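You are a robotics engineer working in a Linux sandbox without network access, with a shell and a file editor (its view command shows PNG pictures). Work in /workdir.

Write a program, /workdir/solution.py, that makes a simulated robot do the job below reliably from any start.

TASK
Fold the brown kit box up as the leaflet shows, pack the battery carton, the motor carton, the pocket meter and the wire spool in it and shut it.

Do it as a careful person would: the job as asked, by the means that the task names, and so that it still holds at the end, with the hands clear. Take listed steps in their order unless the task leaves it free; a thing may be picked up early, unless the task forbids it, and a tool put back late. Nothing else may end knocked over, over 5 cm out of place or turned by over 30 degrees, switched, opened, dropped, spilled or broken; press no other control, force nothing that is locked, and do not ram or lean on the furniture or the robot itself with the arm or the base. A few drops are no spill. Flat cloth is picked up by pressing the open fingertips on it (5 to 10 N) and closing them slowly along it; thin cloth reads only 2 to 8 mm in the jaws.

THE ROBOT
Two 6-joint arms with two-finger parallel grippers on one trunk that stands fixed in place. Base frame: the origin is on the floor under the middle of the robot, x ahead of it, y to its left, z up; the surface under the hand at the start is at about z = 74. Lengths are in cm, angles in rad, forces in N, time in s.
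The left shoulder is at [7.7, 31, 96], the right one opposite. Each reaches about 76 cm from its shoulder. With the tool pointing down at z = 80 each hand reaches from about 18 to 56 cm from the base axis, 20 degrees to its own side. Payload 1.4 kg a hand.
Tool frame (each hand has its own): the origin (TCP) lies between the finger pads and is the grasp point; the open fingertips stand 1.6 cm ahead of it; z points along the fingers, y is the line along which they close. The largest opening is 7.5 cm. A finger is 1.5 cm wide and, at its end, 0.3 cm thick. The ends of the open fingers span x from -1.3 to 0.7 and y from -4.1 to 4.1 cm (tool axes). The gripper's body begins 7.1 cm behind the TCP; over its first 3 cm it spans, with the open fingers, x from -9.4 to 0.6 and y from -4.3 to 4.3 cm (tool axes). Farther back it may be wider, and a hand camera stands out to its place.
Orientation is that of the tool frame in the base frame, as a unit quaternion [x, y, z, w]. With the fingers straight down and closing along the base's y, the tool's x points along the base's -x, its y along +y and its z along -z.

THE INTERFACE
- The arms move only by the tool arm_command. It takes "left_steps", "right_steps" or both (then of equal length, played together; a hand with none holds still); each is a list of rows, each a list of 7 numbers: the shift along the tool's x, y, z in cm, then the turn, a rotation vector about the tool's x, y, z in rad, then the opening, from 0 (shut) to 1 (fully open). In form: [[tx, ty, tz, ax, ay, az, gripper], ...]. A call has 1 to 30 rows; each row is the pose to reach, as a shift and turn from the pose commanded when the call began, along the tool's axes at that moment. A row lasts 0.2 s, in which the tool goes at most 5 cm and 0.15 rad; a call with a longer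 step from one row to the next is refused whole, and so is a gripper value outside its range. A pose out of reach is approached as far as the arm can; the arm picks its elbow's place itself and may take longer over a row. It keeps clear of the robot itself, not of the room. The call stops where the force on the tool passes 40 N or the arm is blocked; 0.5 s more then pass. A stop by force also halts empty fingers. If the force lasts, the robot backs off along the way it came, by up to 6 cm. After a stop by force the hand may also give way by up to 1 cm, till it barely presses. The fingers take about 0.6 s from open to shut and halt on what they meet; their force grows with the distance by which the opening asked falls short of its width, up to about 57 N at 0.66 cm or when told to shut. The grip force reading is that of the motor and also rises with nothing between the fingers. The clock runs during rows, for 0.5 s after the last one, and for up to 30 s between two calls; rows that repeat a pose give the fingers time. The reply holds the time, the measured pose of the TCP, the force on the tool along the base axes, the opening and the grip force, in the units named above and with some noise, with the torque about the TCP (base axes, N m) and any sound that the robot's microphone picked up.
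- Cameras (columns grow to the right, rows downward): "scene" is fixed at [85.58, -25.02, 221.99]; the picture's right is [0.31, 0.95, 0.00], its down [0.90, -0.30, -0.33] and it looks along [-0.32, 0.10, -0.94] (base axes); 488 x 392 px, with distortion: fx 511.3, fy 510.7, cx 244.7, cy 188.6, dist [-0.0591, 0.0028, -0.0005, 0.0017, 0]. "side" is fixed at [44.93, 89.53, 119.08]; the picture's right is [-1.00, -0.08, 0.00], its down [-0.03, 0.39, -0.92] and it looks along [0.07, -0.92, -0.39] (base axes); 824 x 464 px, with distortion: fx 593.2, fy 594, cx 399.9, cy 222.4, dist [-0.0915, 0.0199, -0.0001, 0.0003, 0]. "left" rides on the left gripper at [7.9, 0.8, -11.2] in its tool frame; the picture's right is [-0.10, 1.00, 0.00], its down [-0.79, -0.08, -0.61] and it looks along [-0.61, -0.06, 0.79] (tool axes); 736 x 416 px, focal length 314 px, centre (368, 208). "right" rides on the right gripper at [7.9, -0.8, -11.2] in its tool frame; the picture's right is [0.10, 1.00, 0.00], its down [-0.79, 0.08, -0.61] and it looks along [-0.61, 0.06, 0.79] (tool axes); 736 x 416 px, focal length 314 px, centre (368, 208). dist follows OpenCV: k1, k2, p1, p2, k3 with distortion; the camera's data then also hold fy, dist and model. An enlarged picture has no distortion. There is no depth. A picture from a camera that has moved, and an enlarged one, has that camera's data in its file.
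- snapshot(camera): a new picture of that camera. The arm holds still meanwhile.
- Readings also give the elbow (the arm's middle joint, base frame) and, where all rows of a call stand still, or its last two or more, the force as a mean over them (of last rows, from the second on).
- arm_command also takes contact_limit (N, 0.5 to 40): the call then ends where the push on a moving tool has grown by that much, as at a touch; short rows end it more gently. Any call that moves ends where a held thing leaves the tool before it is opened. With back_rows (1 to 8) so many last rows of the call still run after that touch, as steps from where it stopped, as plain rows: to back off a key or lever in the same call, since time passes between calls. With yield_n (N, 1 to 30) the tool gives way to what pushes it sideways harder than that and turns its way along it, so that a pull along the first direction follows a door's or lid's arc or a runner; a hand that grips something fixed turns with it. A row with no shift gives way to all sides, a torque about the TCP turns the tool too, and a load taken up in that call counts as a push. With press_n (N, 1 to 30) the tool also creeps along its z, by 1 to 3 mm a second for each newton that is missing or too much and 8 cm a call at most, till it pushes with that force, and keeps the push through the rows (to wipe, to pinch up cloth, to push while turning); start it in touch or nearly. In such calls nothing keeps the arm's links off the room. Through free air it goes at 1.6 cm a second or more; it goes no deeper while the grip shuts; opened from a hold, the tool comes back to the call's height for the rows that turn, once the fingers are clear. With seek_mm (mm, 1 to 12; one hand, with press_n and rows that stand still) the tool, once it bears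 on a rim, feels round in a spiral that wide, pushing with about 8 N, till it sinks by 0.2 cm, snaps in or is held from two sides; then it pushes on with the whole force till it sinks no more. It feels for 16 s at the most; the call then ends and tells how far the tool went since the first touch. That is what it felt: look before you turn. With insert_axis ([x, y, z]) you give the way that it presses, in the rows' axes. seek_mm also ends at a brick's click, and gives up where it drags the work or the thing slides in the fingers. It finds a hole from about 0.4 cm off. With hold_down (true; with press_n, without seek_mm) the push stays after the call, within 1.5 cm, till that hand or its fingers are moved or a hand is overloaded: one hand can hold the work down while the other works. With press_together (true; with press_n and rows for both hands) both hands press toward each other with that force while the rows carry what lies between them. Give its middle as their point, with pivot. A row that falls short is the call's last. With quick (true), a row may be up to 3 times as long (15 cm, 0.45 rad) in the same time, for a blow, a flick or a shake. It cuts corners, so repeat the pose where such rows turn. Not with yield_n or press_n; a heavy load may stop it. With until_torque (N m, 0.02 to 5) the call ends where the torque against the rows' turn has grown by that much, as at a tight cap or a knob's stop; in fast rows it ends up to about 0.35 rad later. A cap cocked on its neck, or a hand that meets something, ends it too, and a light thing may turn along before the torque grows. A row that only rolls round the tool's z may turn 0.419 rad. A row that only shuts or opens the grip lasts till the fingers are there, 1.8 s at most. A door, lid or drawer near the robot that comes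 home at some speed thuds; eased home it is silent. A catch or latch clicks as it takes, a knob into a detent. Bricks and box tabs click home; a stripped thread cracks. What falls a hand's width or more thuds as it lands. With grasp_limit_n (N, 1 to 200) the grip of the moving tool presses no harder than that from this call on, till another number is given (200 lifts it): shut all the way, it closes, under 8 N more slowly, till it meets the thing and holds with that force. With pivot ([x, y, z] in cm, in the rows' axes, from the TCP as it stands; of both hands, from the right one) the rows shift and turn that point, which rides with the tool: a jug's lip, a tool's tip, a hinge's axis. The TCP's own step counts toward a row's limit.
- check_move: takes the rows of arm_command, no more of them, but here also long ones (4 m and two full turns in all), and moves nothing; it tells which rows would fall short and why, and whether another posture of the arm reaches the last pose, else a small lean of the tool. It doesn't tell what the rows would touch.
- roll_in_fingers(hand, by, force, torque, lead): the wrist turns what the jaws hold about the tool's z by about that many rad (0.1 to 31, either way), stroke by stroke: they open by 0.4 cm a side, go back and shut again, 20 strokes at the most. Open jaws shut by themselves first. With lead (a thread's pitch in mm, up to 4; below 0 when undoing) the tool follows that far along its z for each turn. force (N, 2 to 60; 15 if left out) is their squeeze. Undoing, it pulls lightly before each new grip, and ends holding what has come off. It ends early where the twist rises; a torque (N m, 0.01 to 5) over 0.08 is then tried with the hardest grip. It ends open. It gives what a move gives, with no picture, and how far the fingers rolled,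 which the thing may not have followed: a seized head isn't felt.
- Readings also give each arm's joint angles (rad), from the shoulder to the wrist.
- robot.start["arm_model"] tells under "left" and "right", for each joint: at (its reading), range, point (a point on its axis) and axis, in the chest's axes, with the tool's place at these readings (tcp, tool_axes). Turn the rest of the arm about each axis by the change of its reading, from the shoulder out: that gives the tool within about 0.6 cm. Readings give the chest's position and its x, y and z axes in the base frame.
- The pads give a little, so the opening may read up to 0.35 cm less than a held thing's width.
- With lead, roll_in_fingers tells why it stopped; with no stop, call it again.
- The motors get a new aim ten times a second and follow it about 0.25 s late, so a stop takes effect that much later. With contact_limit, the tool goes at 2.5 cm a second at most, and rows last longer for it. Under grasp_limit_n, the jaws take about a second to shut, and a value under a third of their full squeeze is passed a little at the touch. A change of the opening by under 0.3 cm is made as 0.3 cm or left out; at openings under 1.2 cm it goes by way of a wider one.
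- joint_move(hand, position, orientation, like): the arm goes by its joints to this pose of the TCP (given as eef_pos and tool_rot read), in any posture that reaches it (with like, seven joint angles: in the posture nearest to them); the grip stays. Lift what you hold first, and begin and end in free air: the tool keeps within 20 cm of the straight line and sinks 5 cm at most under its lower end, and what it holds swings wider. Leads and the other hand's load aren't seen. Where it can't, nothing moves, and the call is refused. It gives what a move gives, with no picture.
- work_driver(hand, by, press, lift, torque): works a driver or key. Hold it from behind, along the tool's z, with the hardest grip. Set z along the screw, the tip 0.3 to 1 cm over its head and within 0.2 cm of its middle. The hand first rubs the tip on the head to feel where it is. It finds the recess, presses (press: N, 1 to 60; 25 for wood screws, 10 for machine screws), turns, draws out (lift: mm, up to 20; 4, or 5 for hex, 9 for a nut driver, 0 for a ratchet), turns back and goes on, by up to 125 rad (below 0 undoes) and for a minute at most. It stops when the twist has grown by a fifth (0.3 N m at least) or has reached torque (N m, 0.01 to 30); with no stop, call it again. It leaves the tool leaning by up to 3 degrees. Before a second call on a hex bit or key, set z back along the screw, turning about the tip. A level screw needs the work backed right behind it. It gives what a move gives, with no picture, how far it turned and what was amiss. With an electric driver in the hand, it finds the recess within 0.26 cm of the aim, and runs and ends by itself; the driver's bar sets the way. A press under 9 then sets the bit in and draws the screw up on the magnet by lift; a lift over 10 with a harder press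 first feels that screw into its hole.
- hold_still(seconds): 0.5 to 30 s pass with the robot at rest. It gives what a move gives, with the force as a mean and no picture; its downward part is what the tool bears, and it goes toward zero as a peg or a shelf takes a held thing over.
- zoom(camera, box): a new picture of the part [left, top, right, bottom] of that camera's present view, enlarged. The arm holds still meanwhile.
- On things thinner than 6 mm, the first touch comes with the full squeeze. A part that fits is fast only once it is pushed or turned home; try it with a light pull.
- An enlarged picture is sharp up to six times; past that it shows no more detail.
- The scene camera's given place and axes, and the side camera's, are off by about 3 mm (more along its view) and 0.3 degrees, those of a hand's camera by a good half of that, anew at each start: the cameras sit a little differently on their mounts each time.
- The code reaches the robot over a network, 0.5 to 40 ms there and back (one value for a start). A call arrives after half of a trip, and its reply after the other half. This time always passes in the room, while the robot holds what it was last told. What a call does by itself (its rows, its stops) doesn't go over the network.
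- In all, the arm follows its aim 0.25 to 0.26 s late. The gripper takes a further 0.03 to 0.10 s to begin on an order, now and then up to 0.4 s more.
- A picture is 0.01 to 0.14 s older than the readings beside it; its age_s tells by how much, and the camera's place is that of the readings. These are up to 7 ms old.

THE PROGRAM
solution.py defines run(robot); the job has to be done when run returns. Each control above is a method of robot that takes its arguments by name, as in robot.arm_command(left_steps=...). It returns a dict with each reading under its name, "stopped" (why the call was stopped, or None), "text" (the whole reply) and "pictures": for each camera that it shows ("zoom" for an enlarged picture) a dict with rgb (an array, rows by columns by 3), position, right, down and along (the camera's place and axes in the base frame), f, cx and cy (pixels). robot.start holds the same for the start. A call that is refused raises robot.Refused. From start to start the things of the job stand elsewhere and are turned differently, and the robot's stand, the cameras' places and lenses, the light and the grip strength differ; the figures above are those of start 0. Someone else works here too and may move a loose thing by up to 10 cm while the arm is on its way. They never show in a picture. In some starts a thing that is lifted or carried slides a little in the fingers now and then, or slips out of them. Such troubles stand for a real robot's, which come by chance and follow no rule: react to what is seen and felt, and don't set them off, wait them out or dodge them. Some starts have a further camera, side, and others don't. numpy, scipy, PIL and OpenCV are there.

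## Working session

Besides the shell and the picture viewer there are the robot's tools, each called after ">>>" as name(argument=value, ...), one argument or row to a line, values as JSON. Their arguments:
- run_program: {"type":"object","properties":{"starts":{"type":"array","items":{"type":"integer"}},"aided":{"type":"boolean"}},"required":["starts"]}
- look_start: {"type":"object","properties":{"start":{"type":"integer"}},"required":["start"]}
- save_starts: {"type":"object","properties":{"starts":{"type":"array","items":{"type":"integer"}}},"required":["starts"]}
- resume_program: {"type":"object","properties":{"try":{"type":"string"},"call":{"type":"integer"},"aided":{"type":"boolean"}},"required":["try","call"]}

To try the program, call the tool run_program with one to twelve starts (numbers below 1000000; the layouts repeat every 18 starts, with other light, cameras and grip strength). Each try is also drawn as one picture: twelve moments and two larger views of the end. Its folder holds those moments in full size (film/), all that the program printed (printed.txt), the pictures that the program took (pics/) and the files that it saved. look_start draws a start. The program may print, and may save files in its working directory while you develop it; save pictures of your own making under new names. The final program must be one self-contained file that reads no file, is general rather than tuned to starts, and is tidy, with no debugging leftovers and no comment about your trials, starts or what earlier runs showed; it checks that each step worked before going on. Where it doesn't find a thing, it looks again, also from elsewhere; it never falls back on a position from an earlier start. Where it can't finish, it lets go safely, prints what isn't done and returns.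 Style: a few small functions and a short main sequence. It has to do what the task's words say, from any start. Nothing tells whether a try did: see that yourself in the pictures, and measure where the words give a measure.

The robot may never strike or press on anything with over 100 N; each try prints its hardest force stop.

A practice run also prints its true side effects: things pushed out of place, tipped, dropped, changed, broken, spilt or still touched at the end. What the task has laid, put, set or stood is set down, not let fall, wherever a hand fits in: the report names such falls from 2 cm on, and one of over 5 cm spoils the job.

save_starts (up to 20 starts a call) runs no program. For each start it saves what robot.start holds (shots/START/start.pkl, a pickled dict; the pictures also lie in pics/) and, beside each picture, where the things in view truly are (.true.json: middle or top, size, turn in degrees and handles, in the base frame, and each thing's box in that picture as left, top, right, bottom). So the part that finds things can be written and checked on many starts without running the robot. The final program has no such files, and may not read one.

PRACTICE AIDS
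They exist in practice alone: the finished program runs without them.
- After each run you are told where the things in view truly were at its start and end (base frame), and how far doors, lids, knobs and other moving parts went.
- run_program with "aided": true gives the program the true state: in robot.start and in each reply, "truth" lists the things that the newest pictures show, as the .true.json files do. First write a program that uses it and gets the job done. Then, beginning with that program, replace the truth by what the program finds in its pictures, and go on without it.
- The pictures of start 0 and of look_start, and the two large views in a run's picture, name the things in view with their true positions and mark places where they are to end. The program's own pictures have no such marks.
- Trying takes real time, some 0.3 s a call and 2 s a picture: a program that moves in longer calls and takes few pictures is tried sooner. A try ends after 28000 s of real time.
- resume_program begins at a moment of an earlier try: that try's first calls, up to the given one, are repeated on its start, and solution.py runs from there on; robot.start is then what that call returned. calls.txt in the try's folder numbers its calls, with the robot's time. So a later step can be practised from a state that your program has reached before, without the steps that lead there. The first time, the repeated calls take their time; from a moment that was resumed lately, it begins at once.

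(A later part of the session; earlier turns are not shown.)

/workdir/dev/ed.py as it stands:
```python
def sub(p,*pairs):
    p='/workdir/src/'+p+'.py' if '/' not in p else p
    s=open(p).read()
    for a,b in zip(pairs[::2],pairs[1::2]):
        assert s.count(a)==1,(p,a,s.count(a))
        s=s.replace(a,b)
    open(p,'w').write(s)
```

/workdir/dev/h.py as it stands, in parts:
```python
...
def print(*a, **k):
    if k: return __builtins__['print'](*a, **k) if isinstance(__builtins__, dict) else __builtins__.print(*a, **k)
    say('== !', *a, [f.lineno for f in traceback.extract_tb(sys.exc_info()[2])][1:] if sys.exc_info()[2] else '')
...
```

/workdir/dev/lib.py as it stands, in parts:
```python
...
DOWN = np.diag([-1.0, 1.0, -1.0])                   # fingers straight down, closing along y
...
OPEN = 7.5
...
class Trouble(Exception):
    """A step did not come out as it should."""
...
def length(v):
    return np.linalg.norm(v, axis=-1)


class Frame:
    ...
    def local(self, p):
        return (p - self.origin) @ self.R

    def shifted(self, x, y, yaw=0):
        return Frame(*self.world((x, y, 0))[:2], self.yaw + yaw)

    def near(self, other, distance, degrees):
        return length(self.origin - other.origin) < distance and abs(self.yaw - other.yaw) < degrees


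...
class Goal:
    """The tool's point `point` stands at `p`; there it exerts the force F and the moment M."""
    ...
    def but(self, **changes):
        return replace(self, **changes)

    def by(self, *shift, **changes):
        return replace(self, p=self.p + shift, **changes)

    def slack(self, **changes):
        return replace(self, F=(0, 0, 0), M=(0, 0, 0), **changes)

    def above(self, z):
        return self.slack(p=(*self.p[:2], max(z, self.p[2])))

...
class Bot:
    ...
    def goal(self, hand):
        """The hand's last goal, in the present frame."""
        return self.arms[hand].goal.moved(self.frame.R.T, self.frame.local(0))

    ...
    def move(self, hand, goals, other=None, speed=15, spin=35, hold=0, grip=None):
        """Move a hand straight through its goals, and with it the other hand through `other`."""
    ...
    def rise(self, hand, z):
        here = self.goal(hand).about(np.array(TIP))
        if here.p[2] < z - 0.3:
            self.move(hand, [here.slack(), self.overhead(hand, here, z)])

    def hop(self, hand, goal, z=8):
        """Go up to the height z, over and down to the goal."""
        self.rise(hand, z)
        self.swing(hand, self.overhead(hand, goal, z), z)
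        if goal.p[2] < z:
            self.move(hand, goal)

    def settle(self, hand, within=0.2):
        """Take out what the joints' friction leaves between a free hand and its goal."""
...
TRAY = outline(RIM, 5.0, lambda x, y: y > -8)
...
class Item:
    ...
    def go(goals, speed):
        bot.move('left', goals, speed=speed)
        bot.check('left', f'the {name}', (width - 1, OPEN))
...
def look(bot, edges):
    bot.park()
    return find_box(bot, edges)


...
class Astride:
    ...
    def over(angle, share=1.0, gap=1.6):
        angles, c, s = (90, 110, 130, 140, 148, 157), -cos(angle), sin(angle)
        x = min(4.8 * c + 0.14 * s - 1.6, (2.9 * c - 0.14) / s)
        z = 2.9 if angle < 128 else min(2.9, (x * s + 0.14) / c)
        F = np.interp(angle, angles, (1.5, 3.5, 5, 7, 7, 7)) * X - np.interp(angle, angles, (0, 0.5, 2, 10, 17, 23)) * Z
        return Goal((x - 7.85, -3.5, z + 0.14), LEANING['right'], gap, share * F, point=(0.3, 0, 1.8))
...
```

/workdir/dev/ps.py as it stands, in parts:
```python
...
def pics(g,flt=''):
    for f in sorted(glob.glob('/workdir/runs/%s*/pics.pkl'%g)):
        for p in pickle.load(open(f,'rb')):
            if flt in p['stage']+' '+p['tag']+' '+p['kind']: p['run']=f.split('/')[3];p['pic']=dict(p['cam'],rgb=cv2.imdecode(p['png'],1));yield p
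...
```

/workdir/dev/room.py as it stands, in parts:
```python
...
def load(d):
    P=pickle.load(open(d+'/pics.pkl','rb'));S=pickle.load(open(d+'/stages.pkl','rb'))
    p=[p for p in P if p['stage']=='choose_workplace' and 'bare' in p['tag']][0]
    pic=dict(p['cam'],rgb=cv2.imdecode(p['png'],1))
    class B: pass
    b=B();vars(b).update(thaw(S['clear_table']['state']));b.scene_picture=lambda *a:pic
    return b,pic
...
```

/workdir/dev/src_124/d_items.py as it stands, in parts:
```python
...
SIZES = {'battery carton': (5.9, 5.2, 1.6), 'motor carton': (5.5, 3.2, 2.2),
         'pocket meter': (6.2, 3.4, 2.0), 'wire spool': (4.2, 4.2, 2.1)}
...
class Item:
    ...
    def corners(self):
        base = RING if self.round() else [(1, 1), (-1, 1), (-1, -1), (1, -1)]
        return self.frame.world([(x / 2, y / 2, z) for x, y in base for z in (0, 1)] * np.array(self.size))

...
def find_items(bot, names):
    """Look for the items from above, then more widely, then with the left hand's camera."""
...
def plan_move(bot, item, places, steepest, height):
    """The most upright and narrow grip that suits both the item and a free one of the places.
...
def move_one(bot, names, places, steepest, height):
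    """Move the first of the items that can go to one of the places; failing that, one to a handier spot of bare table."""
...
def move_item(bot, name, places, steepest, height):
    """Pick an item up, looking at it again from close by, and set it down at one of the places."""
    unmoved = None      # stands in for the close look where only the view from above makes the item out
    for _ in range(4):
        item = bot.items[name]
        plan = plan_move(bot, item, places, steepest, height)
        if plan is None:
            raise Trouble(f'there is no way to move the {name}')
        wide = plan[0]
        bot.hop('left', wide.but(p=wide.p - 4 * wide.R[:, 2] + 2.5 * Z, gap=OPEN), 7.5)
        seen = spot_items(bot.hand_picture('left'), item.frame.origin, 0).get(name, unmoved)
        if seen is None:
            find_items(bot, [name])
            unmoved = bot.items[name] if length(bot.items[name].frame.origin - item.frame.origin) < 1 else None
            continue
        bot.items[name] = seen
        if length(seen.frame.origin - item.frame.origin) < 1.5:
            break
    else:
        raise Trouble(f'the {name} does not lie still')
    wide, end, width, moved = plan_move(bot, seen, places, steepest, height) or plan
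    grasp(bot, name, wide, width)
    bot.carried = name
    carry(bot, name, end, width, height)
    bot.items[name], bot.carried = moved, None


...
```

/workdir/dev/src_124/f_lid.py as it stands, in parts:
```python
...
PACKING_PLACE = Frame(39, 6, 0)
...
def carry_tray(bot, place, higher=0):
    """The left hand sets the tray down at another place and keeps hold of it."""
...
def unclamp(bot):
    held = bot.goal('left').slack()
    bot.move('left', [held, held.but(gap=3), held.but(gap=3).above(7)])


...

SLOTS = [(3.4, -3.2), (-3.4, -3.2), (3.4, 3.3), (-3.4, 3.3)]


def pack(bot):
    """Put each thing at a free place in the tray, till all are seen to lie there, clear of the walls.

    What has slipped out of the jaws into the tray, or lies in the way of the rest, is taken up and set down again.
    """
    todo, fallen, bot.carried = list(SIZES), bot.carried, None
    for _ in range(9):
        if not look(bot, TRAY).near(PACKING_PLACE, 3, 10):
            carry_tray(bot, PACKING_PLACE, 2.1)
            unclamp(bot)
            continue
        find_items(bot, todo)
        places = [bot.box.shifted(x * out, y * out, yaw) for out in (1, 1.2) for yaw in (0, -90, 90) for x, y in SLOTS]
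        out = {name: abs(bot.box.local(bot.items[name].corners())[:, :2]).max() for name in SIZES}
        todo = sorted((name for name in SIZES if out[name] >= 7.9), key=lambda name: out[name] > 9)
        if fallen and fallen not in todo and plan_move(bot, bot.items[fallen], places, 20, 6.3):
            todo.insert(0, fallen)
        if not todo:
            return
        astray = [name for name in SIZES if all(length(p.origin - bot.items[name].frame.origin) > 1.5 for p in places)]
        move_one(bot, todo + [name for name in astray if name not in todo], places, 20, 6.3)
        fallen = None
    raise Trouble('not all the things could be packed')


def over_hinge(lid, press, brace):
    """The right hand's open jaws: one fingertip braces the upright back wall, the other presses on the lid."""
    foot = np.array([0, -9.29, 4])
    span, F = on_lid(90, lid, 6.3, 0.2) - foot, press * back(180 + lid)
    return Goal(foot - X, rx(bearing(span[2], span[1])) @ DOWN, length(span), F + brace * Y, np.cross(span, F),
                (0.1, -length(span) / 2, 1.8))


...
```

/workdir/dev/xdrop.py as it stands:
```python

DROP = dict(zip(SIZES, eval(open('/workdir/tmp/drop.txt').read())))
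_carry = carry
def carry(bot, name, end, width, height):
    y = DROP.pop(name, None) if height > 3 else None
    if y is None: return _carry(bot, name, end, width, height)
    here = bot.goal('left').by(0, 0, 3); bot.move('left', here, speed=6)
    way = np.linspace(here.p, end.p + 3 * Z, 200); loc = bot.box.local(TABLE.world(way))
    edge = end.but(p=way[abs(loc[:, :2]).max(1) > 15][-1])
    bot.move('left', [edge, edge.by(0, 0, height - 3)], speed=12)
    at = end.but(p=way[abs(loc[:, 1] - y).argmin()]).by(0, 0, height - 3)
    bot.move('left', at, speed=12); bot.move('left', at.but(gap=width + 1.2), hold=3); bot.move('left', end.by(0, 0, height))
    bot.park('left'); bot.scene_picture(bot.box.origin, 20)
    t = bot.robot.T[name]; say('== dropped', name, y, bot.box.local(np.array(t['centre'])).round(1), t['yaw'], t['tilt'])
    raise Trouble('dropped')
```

>>> resume_program(
  try="124_start203",
  call=442,
  aided=true,
)

```text
start 203: the program ran to its end; ended at 1106 s after 134 calls; force stops 0; side effects: kit meter was dropped, not set down; pocket meter was let fall 5 cm into its place; picture: runs/125_start203/film.png
truly, at the start (base frame, cm): brown kit box middle [49.1, -12.3, 74.1], turned -178.0 degrees; battery carton middle [40.0, 18.1, 74.8], turned -115.0 degrees; brown kit box inside top [49.1, -12.4, 74.3], turned -178.0 degrees; motor carton middle [49.0, 18.0, 75.1], turned -66.0 degrees; pocket meter middle [46.0, 30.8, 75.0], turned -150.0 degrees; wire spool middle [56.6, 22.4, 75.0], turned 13.0 degrees; brown kit box right front ear middle [37.6, -0.9, 74.1], turned to -0.0 degrees (shut 90.0, open 0.0); brown kit box right side middle [38.1, -12.7, 74.1], turned to 0.0 degrees (shut 90.0, open 0.0); brown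 kit box front wall middle [48.7, -0.7, 74.1], turned to -0.0 degrees (shut 90.0, open 0.0); brown kit box right back ear middle [38.5, -24.2, 74.1], turned to 0.0 degrees (shut 90.0, open 0.0); brown kit box wall top middle [48.6, 2.1, 74.1], turned to -0.0 degrees (shut 90.0, open 0.0); brown kit box inner wall middle [48.5, 4.7, 74.1], turned to 0.0 degrees (shut 90.0, open 0.0); brown kit box back wall middle [49.6, -23.8, 74.1], turned to -0.0 degrees (shut 90.0, open 0.0); brown kit box left front ear middle [59.7, -0.1, 74.1], turned to -0.0 degrees (shut 90.0, open 0.0); brown kit box right lid wing middle [39.9, -35.6, 74.1], turned to 0.0 degrees (shut 90.0, open 0.0); brown kit box left side middle [60.2, -11.8, 74.1], turned to 0.0 degrees (shut 90.0, open 0.0)
truly, at the end (base frame, cm): brown kit box middle [39.3, 5.6, 74.1], turned -180.0 degrees; battery carton middle [42.5, 2.5, 76.9], turned -85.0 degrees; brown kit box inside top [39.3, 5.4, 74.3], turned -180.0 degrees; motor carton middle [35.6, 2.4, 75.9], turned 89.0 degrees; pocket meter middle [45.1, 18.7, 75.0], turned -166.0 degrees; wire spool middle [54.8, 29.5, 75.0], turned 25.0 degrees; brown kit box lid flap middle [39.4, -21.2, 88.8], turned to 64.6 degrees (shut 90.0, open 0.0); brown kit box right lid wing middle [31.1, -13.9, 83.3], turned to 88.3 degrees (shut 90.0, open 0.0); brown kit box right front ear middle [33.5, 14.4, 76.6], turned to 89.6 degrees (shut 90.0, open 0.0); brown kit box wall top middle [39.3, 14.4, 79.0], turned to 88.4 degrees (shut 90.0, open 0.0); brown kit box lid middle [39.4, -14.7, 81.6], turned to 9.9 degrees (shut 90.0, open 0.0); brown kit box front wall middle [39.3, 14.8, 76.6], turned to 89.4 degrees (shut 90.0, open 0.0); brown kit box inner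 wall middle [39.3, 14.1, 76.6], turned to 90.8 degrees (shut 90.0, open 0.0)
truly, parts that move: brown kit box right front ear turns from 90 (shut) to 0 (open) degrees: -0 at the start, -27.9 to 145.9 on the way, 89.6 at the end; brown kit box right side turns from 90 (shut) to 0 (open) degrees: 0 at the start, 0 to 146.3 on the way, 89.3 at the end; brown kit box front wall turns from 90 (shut) to 0 (open) degrees: -0 at the start, -0 to 90.6 on the way, 89.4 at the end; brown kit box right back ear turns from 90 (shut) to 0 (open) degrees: 0 at the start, -27.9 to 164.6 on the way, 90.3 at the end; brown kit box wall top turns from 90 (shut) to 0 (open) degrees: -0 at the start, -0.1 to 98.2 on the way, 88.4 at the end; brown kit box inner wall turns from 90 (shut) to 0 (open) degrees: 0 at the start, -0.1 to 110.6 on the way, 90.8 at the end; brown kit box back wall turns from 90 (shut) to 0 (open) degrees: -0 at the start, -1.3 to 39.7 on the way, 27.4 at the end; brown kit box left front ear turns from 90 (shut) to 0 (open) degrees: -0 at the start, -0 to 152.5 on the way, 89.6 at the end
```

```bash
cd /workdir && grep "== " runs/125_start203/log.txt | cut -c1-130; ls runs/125_start203/pics | grep png | tail -8 | tr '\n' ' '; cat > dev/lastpics.py <<'EOF'
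import pickle,sys,cv2,numpy as np
P=pickle.load(open('/workdir/runs/%s/pics.pkl'%sys.argv[1],'rb'))
Q=[p for p in P if sys.argv[2] in p['tag']][-4:]
cv2.imwrite('/workdir/tmp/a.png',np.hstack([cv2.resize(cv2.imdecode(p['png'],1)[...,::-1],(380,305)) for p in Q]))
EOF
python3 dev/lastpics.py 125_start203 carry
```

```text
== pack call 442 t=898
== dropped battery carton 8.6 [0.1 7.1 2.9] -179.9919516076107 90
== ! pack: dropped [1454, 892, 925, 1684]
== dropped motor carton 7.5 [-1.2  5.8  1.9] -0.9919516076107056 90
== ! pack: dropped [1454, 892, 925, 1684]
== dropped pocket meter 9.5 [ 5.9 13.1  1. ] -165.9919516076107 180
== ! pack: dropped [1454, 892, 925, 1684]
== ! pack: the left hand cannot reach [46.4 19.3 81.4] [1454, 892, 911, 366, 270, 263]
== ! pack: the left hand cannot reach [46.4 19.3 81.4] [1454, 892, 911, 366, 270, 263]
== ! pack: the left hand cannot reach [46.4 19.3 81.4] [1454, 892, 911, 366, 270, 263]
== FAIL pack GivenUp()  [('attempt', 1545)]
== END BW=27 FW=89 IW=91 LBE=90 LFE=90 LLWg=89 LS=89 L=10 LF=65 RBE=90 RFE=90 RLWg=88 RS=89 WT=88
593_left.png 605_zoom.png 608_zoom.png 609_zoom.png 617_zoom.png 618_zoom.png 626_zoom.png 627_zoom.png 
```

View /workdir/tmp/a.png

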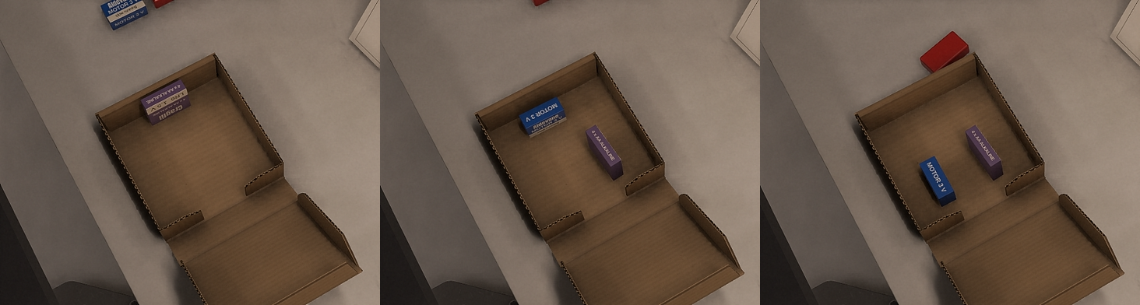

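```bash
cd /workdir && python3 - <<'EOF'
import sys; sys.path.insert(0,'dev')
from ed import sub
s=open('src/f_lid.py').read()
a=s.index('def pack(bot):'); b=s.index('def over_hinge(')
s=s[:a]+'''def slots(bot):
    return [bot.box.shifted(x * out, y * out, yaw) for out in (1, 1.2) for yaw in (0, -90, 90) for x, y in SLOTS]


def retrieve(bot, name):
    """Take up what has slipped out of the jaws and set it down in its place, lying low enough for the lid."""
    for _ in range(4):
        box = look(bot, TRAY)
        find_items(bot, [name])
        item = bot.items[name]
        inside, across = abs(box.local(item.frame.origin)).max() < 9, item.frame.R[:, 1]
        if inside and item.size[2] > HEADROOM:
            nudge(bot, item, np.copysign(3, (box.origin - item.frame.origin) @ across) * across)
        elif inside and not plan_move(bot, item, slots(bot), 20, 6.3):
            nudge(bot, item, min((place.origin - item.frame.origin for place in slots(bot)[:4]), key=length))
        else:
            move_one(bot, [name], slots(bot), 20, 6.3)
            if bot.items[name].size[2] < HEADROOM:
                return
    print(f'The {name} lies as it fell.')


def pack(bot):
    """Put each thing at a free place in the tray, till all are seen to lie there, clear of the walls."""
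    todo, fallen, bot.carried = list(SIZES), bot.carried, None
    if fallen:
        retrieve(bot, fallen)
    for _ in range(9):
        if not look(bot, TRAY).near(PACKING_PLACE, 3, 10):
            carry_tray(bot, PACKING_PLACE, 2.1)
            unclamp(bot)
            continue
        find_items(bot, todo)
        out = {name: abs(bot.box.local(item.corners())[:, :2]).max() for name, item in bot.items.items()}
        todo = sorted((name for name in SIZES if out[name] >= 7.9), key=lambda name: out[name] > 9)
        if not todo:
            return
        todo += [name for name, item in bot.items.items()
                 if name not in todo and all(length(place.origin - item.frame.origin) > 1.5 for place in slots(bot))]
        move_one(bot, todo, slots(bot), 20, 6.3)
    raise Trouble('not all the things could be packed')


'''+s[b:]
open('src/f_lid.py','w').write(s)
sub('f_lid', "(-3.4, 3.3)]\n", "(-3.4, 3.3)]\nHEADROOM = 4.3\n")
sub('d_items', "        bot.hop('left', wide.but(p=wide.p - 4 * wide.R[:, 2] + 2.5 * Z, gap=OPEN), 7.5)\n",
               "        bot.hop('left', wide.but(p=wide.p - 4 * wide.R[:, 2] + 2.5 * Z, gap=OPEN).above(7.5), 7.5)\n")
s=open('src/d_items.py').read().rstrip('\n')+'''


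def nudge(bot, item, way):
    """Draw an item in the tray along with the fingertips on its top; one that stands on edge tips over."""
    top = Goal((item.frame.x, item.frame.y, item.size[2] + 0.3), DOWN, F=-4 * Z)
    pull = top.F + 1.5 * way / (length(way) + 0.1)
    bot.hop('left', top.slack().by(0, 0, 1), 7.5)
    bot.settle('left')
    bot.move('left', [top, top.but(F=pull), top.by(*way, F=pull)], speed=3, hold=1)
    bot.rise('left', 7.5)
'''
open('src/d_items.py','w').write(s)
EOF
echo "[8.6, 7.5, 5.2, 9.5]" > tmp/drop.txt; X=xdrop ./B shut 124 pack | grep 203
```

```text
124_start203 442
```

>>> resume_program(
  try="124_start203",
  call=442,
  aided=true,
)

```text
start 203: the program ran to its end; ended at 1137 s after 167 calls; force stops 0; side effects: none; picture: runs/126_start203/film.png
truly, at the start (base frame, cm): brown kit box middle [49.1, -12.3, 74.1], turned -178.0 degrees; battery carton middle [40.0, 18.1, 74.8], turned -115.0 degrees; brown kit box inside top [49.1, -12.4, 74.3], turned -178.0 degrees; motor carton middle [49.0, 18.0, 75.1], turned -66.0 degrees; pocket meter middle [46.0, 30.8, 75.0], turned -150.0 degrees; wire spool middle [56.6, 22.4, 75.0], turned 13.0 degrees; brown kit box right front ear middle [37.6, -0.9, 74.1], turned to -0.0 degrees (shut 90.0, open 0.0); brown kit box right side middle [38.1, -12.7, 74.1], turned to 0.0 degrees (shut 90.0, open 0.0); brown kit box front wall middle [48.7, -0.7, 74.1], turned to -0.0 degrees (shut 90.0, open 0.0); brown kit box right back ear middle [38.5, -24.2, 74.1], turned to 0.0 degrees (shut 90.0, open 0.0); brown kit box wall top middle [48.6, 2.1, 74.1], turned to -0.0 degrees (shut 90.0, open 0.0); brown kit box inner wall middle [48.5, 4.7, 74.1], turned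 to 0.0 degrees (shut 90.0, open 0.0); brown kit box back wall middle [49.6, -23.8, 74.1], turned to -0.0 degrees (shut 90.0, open 0.0); brown kit box left front ear middle [59.7, -0.1, 74.1], turned to -0.0 degrees (shut 90.0, open 0.0); brown kit box right lid wing middle [39.9, -35.6, 74.1], turned to 0.0 degrees (shut 90.0, open 0.0); brown kit box left side middle [60.2, -11.8, 74.1], turned to 0.0 degrees (shut 90.0, open 0.0)
truly, at the end (base frame, cm): brown kit box middle [39.6, 7.2, 74.1], turned 180.0 degrees; battery carton middle [43.2, 4.0, 76.9], turned -180.0 degrees; brown kit box inside top [39.6, 7.0, 74.3], turned 180.0 degrees; motor carton middle [41.2, 29.6, 75.1], turned 0.0 degrees; pocket meter middle [48.3, 29.7, 75.0], turned -180.0 degrees; wire spool middle [54.8, 29.5, 75.0], turned 25.0 degrees; brown kit box lid flap middle [39.6, -19.5, 88.8], turned to 64.6 degrees (shut 90.0, open 0.0); brown kit box wall top middle [39.6, 16.1, 79.0], turned to 88.4 degrees (shut 90.0, open 0.0); brown kit box front wall middle [39.6, 16.4, 76.6], turned to 89.4 degrees (shut 90.0, open 0.0); brown kit box inner wall middle [39.6, 15.7, 76.6], turned to 90.7 degrees (shut 90.0, open 0.0); brown kit box right lid wing middle [31.3, -12.2, 83.3], turned to 88.3 degrees (shut 90.0, open 0.0); brown kit box lid middle [39.6, -13.1, 81.6], turned to 10.3 degrees (shut 90.0, open 0.0)
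truly, parts that move: brown kit box right front ear turns from 90 (shut) to 0 (open) degrees: -0 at the start, -0 to 89.6 on the way, 89.6 at the end; brown kit box right side turns from 90 (shut) to 0 (open) degrees: 0 at the start, 0 to 89.3 on the way, 89.3 at the end; brown kit box front wall turns from 90 (shut) to 0 (open) degrees: -0 at the start, -0 to 89.4 on the way, 89.4 at the end; brown kit box right back ear turns from 90 (shut) to 0 (open) degrees: 0 at the start, 0 to 90.3 on the way, 90.3 at the end; brown kit box wall top turns from 90 (shut) to 0 (open) degrees: -0 at the start, -0 to 88.4 on the way, 88.4 at the end; brown kit box inner wall turns from 90 (shut) to 0 (open) degrees: 0 at the start, 0 to 90.8 on the way, 90.7 at the end; brown kit box back wall turns from 90 (shut) to 0 (open) degrees: -0 at the start, -0 to 28.4 on the way, 27.2 at the end; brown kit box left front ear turns from 90 (shut) to 0 (open) degrees: -0 at the start, -0 to 89.6 on the way, 89.6 at the end
```

```bash
cd /workdir && grep -E "== |nudge|grasp:" runs/126_start203/log.txt | cut -c1-150 | head -36
```

```text
== pack call 442 t=898
#451 move_item.grasp:930  |l g7.35 33.9,30.0,4.1 e0.2,0.0,0.1 F0,0,1
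#452 move_item.grasp:932  |l g7.35 33.8,29.9,1.1 e0.1,-0.1,0.0 F-2,0,3
#453 move_item.grasp:935  |l g5.17 33.7,29.9,1.1 e0.0,-0.1,0.0 F-4,0,0
== dropped battery carton 8.6 [0.1 7.  2.9] -178.9919516076107 90
== ! pack: dropped [1484, 892, 925, 1713]
#470 retrieve.nudge:960  b~29 |l g3.80 39.2,12.9,7.4 e0.0,0.0,-0.1 F-4,3,-0
#471 retrieve.nudge:960  b~29 |l g2.81 39.3,12.8,6.7 e0.0,0.0,0.2 F-4,2,-1
#472 retrieve.nudge:962  b~28 batt@39.6,9.9,2.9 y180 t90 |l g1.57 39.2,9.9,5.1 e-0.1,0.0,-0.4 F-5,2,-0
#473 retrieve.nudge:963  b~28 batt@39.5,10.0,4.7 y180 t91 |l g1.57 39.0,10.1,7.0 e-0.2,0.2,-0.5 F-6,4,-1
#494 move_item.grasp:930  b~27 |l g5.67 29.9,45.7,4.0 e0.0,-0.1,0.0 F6,2,-2
#495 move_item.grasp:932  b~27 |l g4.17 29.9,45.7,1.2 e0.1,-0.1,0.0 F2,1,1
#496 move_item.grasp:935  b~27 |l g1.58 29.8,45.7,1.2 e0.0,-0.1,0.1 F2,2,0
== ! pack: the battery carton could not be found [1471, 1453, 827]
== ! pack: the battery carton could not be found [1477, 827]
== ! pack: the battery carton could not be found [1477, 827]
== ! pack: the battery carton could not be found [1477, 827]
== ! pack: the battery carton could not be found [1477, 827]
== FAIL pack GivenUp()  [('attempt', 1574)]
== END BW=27 FW=89 IW=91 LBE=90 LFE=90 LLWg=89 LS=89 L=10 LF=65 RBE=90 RFE=90 RLWg=88 RS=89 WT=88
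```

```bash
cd /workdir && python3 - <<'EOF'
import sys; sys.path.insert(0,'dev')
from ed import sub
sub('f_lid', '''        item = bot.items[name]
        inside, across = abs(box.local(item.frame.origin)).max() < 9, item.frame.R[:, 1]
        if inside and item.size[2] > HEADROOM:
            nudge(bot, item, np.copysign(3, (box.origin - item.frame.origin) @ across) * across)
        elif inside and not plan_move(bot, item, slots(bot), 20, 6.3):
            nudge(bot, item, min((place.origin - item.frame.origin for place in slots(bot)[:4]), key=length))
        else:
            move_one(bot, [name], slots(bot), 20, 6.3)
            if bot.items[name].size[2] < HEADROOM:
                return
''', '''        item = bot.items[name]
        outside = abs(box.local(item.frame.origin)).max() > 9
        if outside or item.size[2] < HEADROOM and plan_move(bot, item, slots(bot), 20, 6.3):
            move_one(bot, [name], slots(bot), 20, 6.3)
            item = bot.items[name]
            if item.size[2] < HEADROOM:
                return
        to_slot = min((place.origin - item.frame.origin for place in slots(bot)[:4]), key=length)
        over = np.copysign(3, item.frame.local(box.origin)[1]) * item.frame.R[:, 1]
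        nudge(bot, item, to_slot if item.size[2] < HEADROOM else over)
''')
sub('d_items', '''    bot.hop('left', top.slack().by(0, 0, 1), 7.5)
''', '''    bot.move('left', bot.goal('left').above(7.5).but(gap=0), hold=3, grip=200)
    bot.hop('left', top.slack().by(0, 0, 1), 7.5)
''')
EOF
X=xdrop ./B shut 124 pack | grep 203
```

```text
124_start203 442
```

>>> resume_program(
  try="124_start203",
  call=442,
  aided=true,
)

```text
start 203: the program ran to its end; ended at 1132 s after 153 calls; force stops 0; side effects: kit meter was dropped, not set down; pocket meter was let fall 5 cm into its place; picture: runs/127_start203/film.png
truly, at the start (base frame, cm): brown kit box middle [49.1, -12.3, 74.1], turned -178.0 degrees; battery carton middle [40.0, 18.1, 74.8], turned -115.0 degrees; brown kit box inside top [49.1, -12.4, 74.3], turned -178.0 degrees; motor carton middle [49.0, 18.0, 75.1], turned -66.0 degrees; pocket meter middle [46.0, 30.8, 75.0], turned -150.0 degrees; wire spool middle [56.6, 22.4, 75.0], turned 13.0 degrees; brown kit box right front ear middle [37.6, -0.9, 74.1], turned to -0.0 degrees (shut 90.0, open 0.0); brown kit box right side middle [38.1, -12.7, 74.1], turned to 0.0 degrees (shut 90.0, open 0.0); brown kit box front wall middle [48.7, -0.7, 74.1], turned to -0.0 degrees (shut 90.0, open 0.0); brown kit box right back ear middle [38.5, -24.2, 74.1], turned to 0.0 degrees (shut 90.0, open 0.0); brown kit box wall top middle [48.6, 2.1, 74.1], turned to -0.0 degrees (shut 90.0, open 0.0); brown kit box inner wall middle [48.5, 4.7, 74.1], turned to 0.0 degrees (shut 90.0, open 0.0); brown kit box back wall middle [49.6, -23.8, 74.1], turned to -0.0 degrees (shut 90.0, open 0.0); brown kit box left front ear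 middle [59.7, -0.1, 74.1], turned to -0.0 degrees (shut 90.0, open 0.0); brown kit box right lid wing middle [39.9, -35.6, 74.1], turned to 0.0 degrees (shut 90.0, open 0.0); brown kit box left side middle [60.2, -11.8, 74.1], turned to 0.0 degrees (shut 90.0, open 0.0)
truly, at the end (base frame, cm): brown kit box middle [39.4, 5.4, 74.1], turned -180.0 degrees; battery carton middle [42.8, 2.3, 75.1], turned -179.0 degrees; brown kit box inside top [39.4, 5.3, 74.3], turned -180.0 degrees; motor carton middle [36.1, 2.2, 75.4], turned 0.0 degrees; pocket meter middle [42.7, 8.5, 75.3], turned -180.0 degrees; wire spool middle [36.1, 8.7, 75.3], turned -58.0 degrees; brown kit box lid flap middle [39.6, -21.4, 88.7], turned to 64.6 degrees (shut 90.0, open 0.0); brown kit box right lid wing middle [31.2, -14.1, 83.2], turned to 88.3 degrees (shut 90.0, open 0.0); brown kit box right front ear middle [33.5, 14.2, 76.6], turned to 89.6 degrees (shut 90.0, open 0.0); brown kit box wall top middle [39.3, 14.3, 79.0], turned to 88.3 degrees (shut 90.0, open 0.0); brown kit box lid middle [39.5, -14.9, 81.6], turned to 10.0 degrees (shut 90.0, open 0.0); brown kit box front wall middle [39.3, 14.6, 76.6], turned to 89.4 degrees (shut 90.0, open 0.0); brown kit box inner wall middle [39.3, 13.9, 76.6], turned to 90.9 degrees (shut 90.0, open 0.0)
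truly, parts that move: brown kit box right front ear turns from 90 (shut) to 0 (open) degrees: -0 at the start, -0 to 89.6 on the way, 89.6 at the end; brown kit box right side turns from 90 (shut) to 0 (open) degrees: 0 at the start, 0 to 89.3 on the way, 89.3 at the end; brown kit box front wall turns from 90 (shut) to 0 (open) degrees: -0 at the start, -0 to 89.4 on the way, 89.4 at the end; brown kit box right back ear turns from 90 (shut) to 0 (open) degrees: 0 at the start, 0 to 90.3 on the way, 90.3 at the end; brown kit box wall top turns from 90 (shut) to 0 (open) degrees: -0 at the start, -0 to 88.4 on the way, 88.3 at the end; brown kit box inner wall turns from 90 (shut) to 0 (open) degrees: 0 at the start, 0 to 90.9 on the way, 90.9 at the end; brown kit box back wall turns from 90 (shut) to 0 (open) degrees: -0 at the start, -0 to 28.4 on the way, 27.1 at the end; brown kit box left front ear turns from 90 (shut) to 0 (open) degrees: -0 at the start, -0 to 89.6 on the way, 89.6 at the end
```

```bash
cd /workdir && grep -E "== |nudge:96[3-9]" runs/127_start203/log.txt | cut -c1-150 | head -36
```

```text
== pack call 442 t=898
== dropped battery carton 8.6 [-0.2  1.9  1.1] -179.9919516076107 180
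== ! pack: dropped [1485, 892, 925, 1714]
== dropped motor carton 7.5 [-0.9  2.9  1.4] 0.008048392389294445 180
== ! pack: dropped [1485, 892, 925, 1714]
== dropped pocket meter 5.2 [4.4 5.2 1.3] -179.9919516076107 0
== ! pack: dropped [1485, 892, 925, 1714]
#539 retrieve.nudge:963  pock@42.8,8.6,1.3 y-180 t0 |l g0.00 42.7,8.9,2.3 e-0.1,0.0,0.0 F-2,2,3
#540 retrieve.nudge:964  |l g0.00 42.7,8.9,7.2 e-0.1,0.0,-0.3 F2,-1,-2
== dropped wire spool 9.5 [ 2.5 15.5  1. ] -77.9919516076107 180
== ! pack: dropped [1485, 892, 925, 1714]
== shut call 595 t=0
== END BW=27 FW=89 IW=91 LBE=90 LFE=90 LLWg=89 LS=89 L=10 LF=65 RBE=90 RFE=90 RLWg=88 RS=89 WT=88
```

```bash
cd /workdir && awk '/^#540/,/^#565/' runs/127_start203/log.txt | cut -c1-140 | head -24
```

```text
#540 retrieve.nudge:964  |l g0.00 42.7,8.9,7.2 e-0.1,0.0,-0.3 F2,-1,-2
#541 retrieve.look:1007  |l g0.00 42.6,8.9,8.6 e-0.2,0.0,-0.4 F3,0,-2
#542 retrieve.look:1007  b~27 |l g0.00 25.1,50.9,20.0 e0.1,-0.1,0.0 F1,-1,1
#545 move_one.move_item:911  |l g7.30 42.9,8.9,7.9 e0.0,0.0,0.2 F2,-2,-0
#546 move_item.hand_picture:405 wait 
#548 move_item.grasp:930  |l g4.64 42.9,8.7,4.1 e0.2,0.0,0.2 F1,-0,0
#549 move_item.grasp:931  |l g4.64 42.7,8.8,3.9 e-0.1,0.0,-0.1 F0,-0,0
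#550 move_item.grasp:932  |l g4.64 42.6,8.7,1.1 e-0.1,0.0,0.0 F-2,1,3
#551 move_item.grasp:935  |l g3.35 42.7,8.7,1.2 e0.0,0.0,0.1 F1,-2,2
#552 carry.go:941  pock@42.6,8.8,3.6 y-180 t0 |l g3.35 42.4,8.9,3.6 e-0.3,0.1,-0.6 F2,-1,-2
#553 carry.go:941  pock@42.7,8.8,6.9 y-180 t0 |l g3.35 42.5,8.9,6.8 e-0.3,0.2,-0.6 F2,-2,-1
#554 carry.go:941  pock@42.7,8.7,7.2 y-180 t0 |l g3.35 42.5,8.8,7.1 e-0.3,-0.1,-0.3 F7,-3,-2
#555 carry.go:941  pock@42.8,8.7,1.3 y-180 t0 |l g3.35 42.6,8.9,1.1 e-0.2,0.0,-0.3 F-7,5,3
#556 carry.carry:952  |l g4.56 42.7,8.8,1.2 e-0.1,-0.1,-0.2 F0,0,1
#557 carry.carry:953  |l g4.56 42.5,8.9,7.0 e-0.3,0.0,-0.5 F0,0,-1
#558 pack.look:1007  |l g4.56 42.5,8.9,8.6 e-0.2,0.0,-0.4 F-7,4,-1
#559 pack.look:1007  b~27 |l g4.56 25.1,51.0,19.9 e0.1,0.0,-0.1 F0,0,0
#562 move_one.move_item:911  |l g7.36 55.1,29.7,7.8 e0.1,0.0,0.1 F1,-0,0
#563 move_item.hand_picture:405 wait 
#565 move_item.grasp:930  |l g6.58 54.9,29.9,4.0 e0.1,0.1,0.1 F3,0,-0
```

```bash
cd /workdir && echo "[8.7, -3.2, 3.3, 3.3]" > tmp/drop.txt; X=xdrop ./B none 124 pack | grep 203
```

```text
124_start203 442
```

>>> resume_program(
  try="124_start203",
  call=442,
  aided=true,
)

```text
start 203: the program ran to its end; ended at 1197 s after 176 calls; force stops 0; side effects: motor carton was let fall 5 cm into its place; pocket meter was let fall 4 cm into its place; picture: runs/128_start203/film.png
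truly, at the start (base frame, cm): brown kit box middle [49.1, -12.3, 74.1], turned -178.0 degrees; battery carton middle [40.0, 18.1, 74.8], turned -115.0 degrees; brown kit box inside top [49.1, -12.4, 74.3], turned -178.0 degrees; motor carton middle [49.0, 18.0, 75.1], turned -66.0 degrees; pocket meter middle [46.0, 30.8, 75.0], turned -150.0 degrees; wire spool middle [56.6, 22.4, 75.0], turned 13.0 degrees; brown kit box right front ear middle [37.6, -0.9, 74.1], turned to -0.0 degrees (shut 90.0, open 0.0); brown kit box right side middle [38.1, -12.7, 74.1], turned to 0.0 degrees (shut 90.0, open 0.0); brown kit box front wall middle [48.7, -0.7, 74.1], turned to -0.0 degrees (shut 90.0, open 0.0); brown kit box right back ear middle [38.5, -24.2, 74.1], turned to 0.0 degrees (shut 90.0, open 0.0); brown kit box wall top middle [48.6, 2.1, 74.1], turned to -0.0 degrees (shut 90.0, open 0.0); brown kit box inner wall middle [48.5, 4.7, 74.1], turned to 0.0 degrees (shut 90.0, open 0.0); brown kit box back wall middle [49.6, -23.8, 74.1], turned to -0.0 degrees (shut 90.0, open 0.0); brown kit box left front ear middle [59.7, -0.1, 74.1], turned to -0.0 degrees (shut 90.0, open 0.0); brown kit box right lid wing middle [39.9, -35.6, 74.1], turned to 0.0 degrees (shut 90.0, open 0.0); brown kit box left side middle [60.2, -11.8, 74.1], turned to 0.0 degrees (shut 90.0, open 0.0)
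truly, at the end (base frame, cm): brown kit box middle [41.0, 0.9, 74.1], turned 168.0 degrees; battery carton middle [43.7, -3.0, 75.1], turned 167.0 degrees; brown kit box inside top [41.0, 0.7, 74.3], turned 168.0 degrees; motor carton middle [37.1, -1.6, 75.4], turned -12.0 degrees; pocket meter middle [44.9, 3.3, 75.3], turned 167.0 degrees; wire spool middle [38.3, 4.8, 75.3], turned 92.0 degrees
truly, parts that move: brown kit box right front ear turns from 90 (shut) to 0 (open) degrees: -0 at the start, -0 to 90 on the way, 89.6 at the end; brown kit box right side turns from 90 (shut) to 0 (open) degrees: 0 at the start, 0 to 89.5 on the way, 89.5 at the end; brown kit box front wall turns from 90 (shut) to 0 (open) degrees: -0 at the start, -0 to 90.5 on the way, 89.4 at the end; brown kit box right back ear turns from 90 (shut) to 0 (open) degrees: 0 at the start, 0 to 90.8 on the way, 90.2 at the end; brown kit box wall top turns from 90 (shut) to 0 (open) degrees: -0 at the start, -0 to 89.2 on the way, 87.2 at the end; brown kit box inner wall turns from 90 (shut) to 0 (open) degrees: 0 at the start, 0 to 92.2 on the way, 92 at the end; brown kit box back wall turns from 90 (shut) to 0 (open) degrees: -0 at the start, -0 to 90.5 on the way, 88.4 at the end; brown kit box left front ear turns from 90 (shut) to 0 (open) degrees: -0 at the start, -0 to 90 on the way, 89.6 at the end
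```

```bash
cd /workdir && grep -E "== |nudge:96[3-9]|carry.go.* (batt|moto|pock|wire)@[0-9.]*,[0-9.]*,1\.[0-9] " runs/128_start203/log.txt | cut -c1-130 | head -36
```

```text
== pack call 442 t=898
== dropped battery carton 8.7 [-0.5  2.2  1.1] 179.0080483923893 180
== ! pack: dropped [1485, 892, 925, 1714]
#478 carry.go:941  b~28 batt@42.9,2.7,1.1 y179 t180 |l g5.19 43.0,2.8,1.2 e0.1,0.2,-0.3 F-0,-0,2
== dropped motor carton -3.2 [-3.3 -3.4  1.4] 0.008048392389294445 0
== ! pack: dropped [1485, 892, 925, 1714]
#513 carry.go:941  b~27 moto@36.1,2.5,1.4 y-1 t0 |l g3.16 36.0,2.7,1.2 e0.0,0.2,-0.3 F-6,5,1
== dropped pocket meter 3.3 [3.5 3.2 1.3] -179.9919516076107 0
== ! pack: dropped [1485, 892, 925, 1714]
#548 carry.go:941  pock@42.8,8.8,1.3 y180 t0 |l g3.35 42.8,8.9,1.3 e0.0,-0.1,-0.2 F5,-3,-1
== dropped wire spool 3.3 [-3.3  3.3  1.3] 85.0080483923893 0
== ! pack: dropped [1485, 892, 925, 1714]
#582 carry.go:941  wire@35.9,8.8,1.4 y105 t0 |l g4.09 35.9,9.1,1.1 e-0.2,0.2,-0.3 F-2,0,0
== shut call 588 t=0
== DONE call 618 t=0
== END BW=88 FW=89 IW=92 LBE=91 LFE=90 LLWg=89 LS=90 L=94 LF=86 RBE=90 RFE=90 RLWg=88 RS=90 WT=87
```

```bash
cd /workdir && python3 - <<'EOF'
import sys; sys.path.insert(0,'dev')
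from ed import sub
sub('d_items', "    go(end.by(0, 0, height), 12)\n", "    go([end.by(0, 0, height), end.by(0, 0, 3)], 12)\n")
EOF
cat >> dev/xdrop.py <<'EOF'
if os.path.exists('/workdir/tmp/again') if (os := __import__('os')) else 0:
    _c2, LEFT = carry, [8.6, 8.5, 8.8]
    def carry(bot, name, end, width, height):
        if name == 'battery carton' and LEFT and name not in DROP and bot.robot.T[name]['tilt'] != 90 and not SEEN: DROP[name] = LEFT.pop()
        return _c2(bot, name, end, width, height)
    SEEN, _n = [], nudge
    def nudge(*a): SEEN.append(1); return _n(*a)
EOF
touch tmp/again; echo "[8.6, None, None, None]" > tmp/drop.txt; X=xdrop ./B shut 124 pack | grep 203
```

```text
124_start203 442
```

>>> resume_program(
  try="124_start203",
  call=442,
  aided=true,
)

```text
start 203: the program ran to its end; ended at 1067 s after 106 calls; force stops 0; side effects: none; picture: runs/129_start203/film.png
truly, at the start (base frame, cm): brown kit box middle [49.1, -12.3, 74.1], turned -178.0 degrees; battery carton middle [40.0, 18.1, 74.8], turned -115.0 degrees; brown kit box inside top [49.1, -12.4, 74.3], turned -178.0 degrees; motor carton middle [49.0, 18.0, 75.1], turned -66.0 degrees; pocket meter middle [46.0, 30.8, 75.0], turned -150.0 degrees; wire spool middle [56.6, 22.4, 75.0], turned 13.0 degrees; brown kit box right front ear middle [37.6, -0.9, 74.1], turned to -0.0 degrees (shut 90.0, open 0.0); brown kit box right side middle [38.1, -12.7, 74.1], turned to 0.0 degrees (shut 90.0, open 0.0); brown kit box front wall middle [48.7, -0.7, 74.1], turned to -0.0 degrees (shut 90.0, open 0.0); brown kit box right back ear middle [38.5, -24.2, 74.1], turned to 0.0 degrees (shut 90.0, open 0.0); brown kit box wall top middle [48.6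, 2.1, 74.1], turned to -0.0 degrees (shut 90.0, open 0.0); brown kit box inner wall middle [48.5, 4.7, 74.1], turned to 0.0 degrees (shut 90.0, open 0.0); brown kit box back wall middle [49.6, -23.8, 74.1], turned to -0.0 degrees (shut 90.0, open 0.0); brown kit box left front ear middle [59.7, -0.1, 74.1], turned to -0.0 degrees (shut 90.0, open 0.0); brown kit box right lid wing middle [39.9, -35.6, 74.1], turned to 0.0 degrees (shut 90.0, open 0.0); brown kit box left side middle [60.2, -11.8, 74.1], turned to 0.0 degrees (shut 90.0, open 0.0)
truly, at the end (base frame, cm): brown kit box middle [39.3, 5.7, 74.1], turned -179.0 degrees; battery carton middle [42.3, 2.3, 75.1], turned -89.0 degrees; brown kit box inside top [39.3, 5.5, 74.3], turned -179.0 degrees; motor carton middle [36.0, 2.4, 75.4], turned 0.0 degrees; pocket meter middle [43.0, 9.0, 75.3], turned -180.0 degrees; wire spool middle [36.2, 8.7, 75.3], turned 90.0 degrees; brown kit box lid flap middle [39.6, -21.0, 88.9], turned to 64.6 degrees (shut 90.0, open 0.0); brown kit box right lid wing middle [31.2, -13.7, 83.4], turned to 88.3 degrees (shut 90.0, open 0.0); brown kit box right front ear middle [33.4, 14.5, 76.6], turned to 89.6 degrees (shut 90.0, open 0.0); brown kit box wall top middle [39.2, 14.6, 79.0], turned to 88.4 degrees (shut 90.0, open 0.0); brown kit box front wall middle [39.2, 14.9, 76.6], turned to 89.4 degrees (shut 90.0, open 0.0); brown kit box lid middle [39.5, -14.5, 81.7], turned to 10.1 degrees (shut 90.0, open 0.0); brown kit box inner wall middle [39.2, 14.2, 76.6], turned to 90.7 degrees (shut 90.0, open 0.0)
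truly, parts that move: brown kit box right front ear turns from 90 (shut) to 0 (open) degrees: -0 at the start, -0 to 89.6 on the way, 89.6 at the end; brown kit box right side turns from 90 (shut) to 0 (open) degrees: 0 at the start, 0 to 89.3 on the way, 89.3 at the end; brown kit box front wall turns from 90 (shut) to 0 (open) degrees: -0 at the start, -0 to 89.4 on the way, 89.4 at the end; brown kit box right back ear turns from 90 (shut) to 0 (open) degrees: 0 at the start, 0 to 90.3 on the way, 90.3 at the end; brown kit box wall top turns from 90 (shut) to 0 (open) degrees: -0 at the start, -0 to 88.4 on the way, 88.4 at the end; brown kit box inner wall turns from 90 (shut) to 0 (open) degrees: 0 at the start, 0 to 90.8 on the way, 90.7 at the end; brown kit box back wall turns from 90 (shut) to 0 (open) degrees: -0 at the start, -0 to 28.4 on the way, 27.6 at the end; brown kit box left front ear turns from 90 (shut) to 0 (open) degrees: -0 at the start, -0 to 89.6 on the way, 89.6 at the end
```

```bash
cd /workdir && grep -E "== |nudge:96[3-9]" runs/129_start203/log.txt | cut -c1-130 | head; grep -E "carry.go" runs/129_start203/log.txt | tail -8 | cut -c1-130; rm -f tmp/again
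```

```text
== pack call 442 t=898
== dropped battery carton 8.6 [-0.2  6.9  2.9] 179.0080483923893 90
== ! pack: dropped [1485, 892, 925, 1719, 1714]
#475 nudge.nudge:963  b~28 B0.1,0.2,0.0 y0 t0 batt@39.2,10.4,1.1 y-179 t180 |l g0.00 38.9,9.2,4.8 e-0.1,-0.7,-0.7 F-2,1,-0
#476 nudge.nudge:964  b~28 B0.1,0.2,0.0 y0 t0 |l g0.00 38.8,9.8,7.1 e-0.2,-0.1,-0.4 F0,-0,-1
== shut call 548 t=0
== END BW=28 FW=89 IW=91 LBE=90 LFE=90 LLWg=89 LS=89 L=10 LF=65 RBE=90 RFE=90 RLWg=88 RS=89 WT=88
#521 carry.go:941  pock@48.1,29.9,3.6 y176 t0 |l g3.35 47.6,30.0,3.6 e-0.3,-0.1,-0.6 F-7,1,0
#522 carry.go:941  pock@45.9,20.9,6.9 y-180 t1 |l g3.35 45.4,21.1,6.9 e-0.3,0.1,-0.5 F-1,-0,-1
#523 carry.go:941  pock@43.2,9.2,4.1 y-180 t0 |l g3.35 42.7,9.2,4.0 e0.0,0.0,-0.1 F0,0,0
#524 carry.go:941  pock@43.1,9.2,1.3 y-179 t0 |l g3.35 42.7,9.4,1.2 e0.0,0.2,-0.2 F-1,1,-0
#539 carry.go:941  wire@54.8,29.7,3.8 y25 t0 |l g4.10 54.6,29.8,4.0 e-0.1,-0.1,-0.1 F-9,2,0
#540 carry.go:941  wire@47.1,21.3,7.0 y90 t0 |l g4.10 46.9,21.4,7.3 e-0.2,0.1,-0.1 F1,1,0
#541 carry.go:941  wire@36.2,8.9,4.3 y90 t1 |l g4.10 36.0,9.0,4.5 e0.2,-0.2,0.4 F-1,1,1
#542 carry.go:941  wire@36.3,8.9,1.4 y90 t0 |l g4.10 36.1,9.0,1.6 e0.2,-0.1,0.1 F2,-2,2
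```

```bash
cd /workdir && ./B final && cp -r src dev/src_130 && grep -c "dev harness" solution.py; md5sum solution.py
```

```text
0
03e068165ab3750873665a17984384df  solution.py
```

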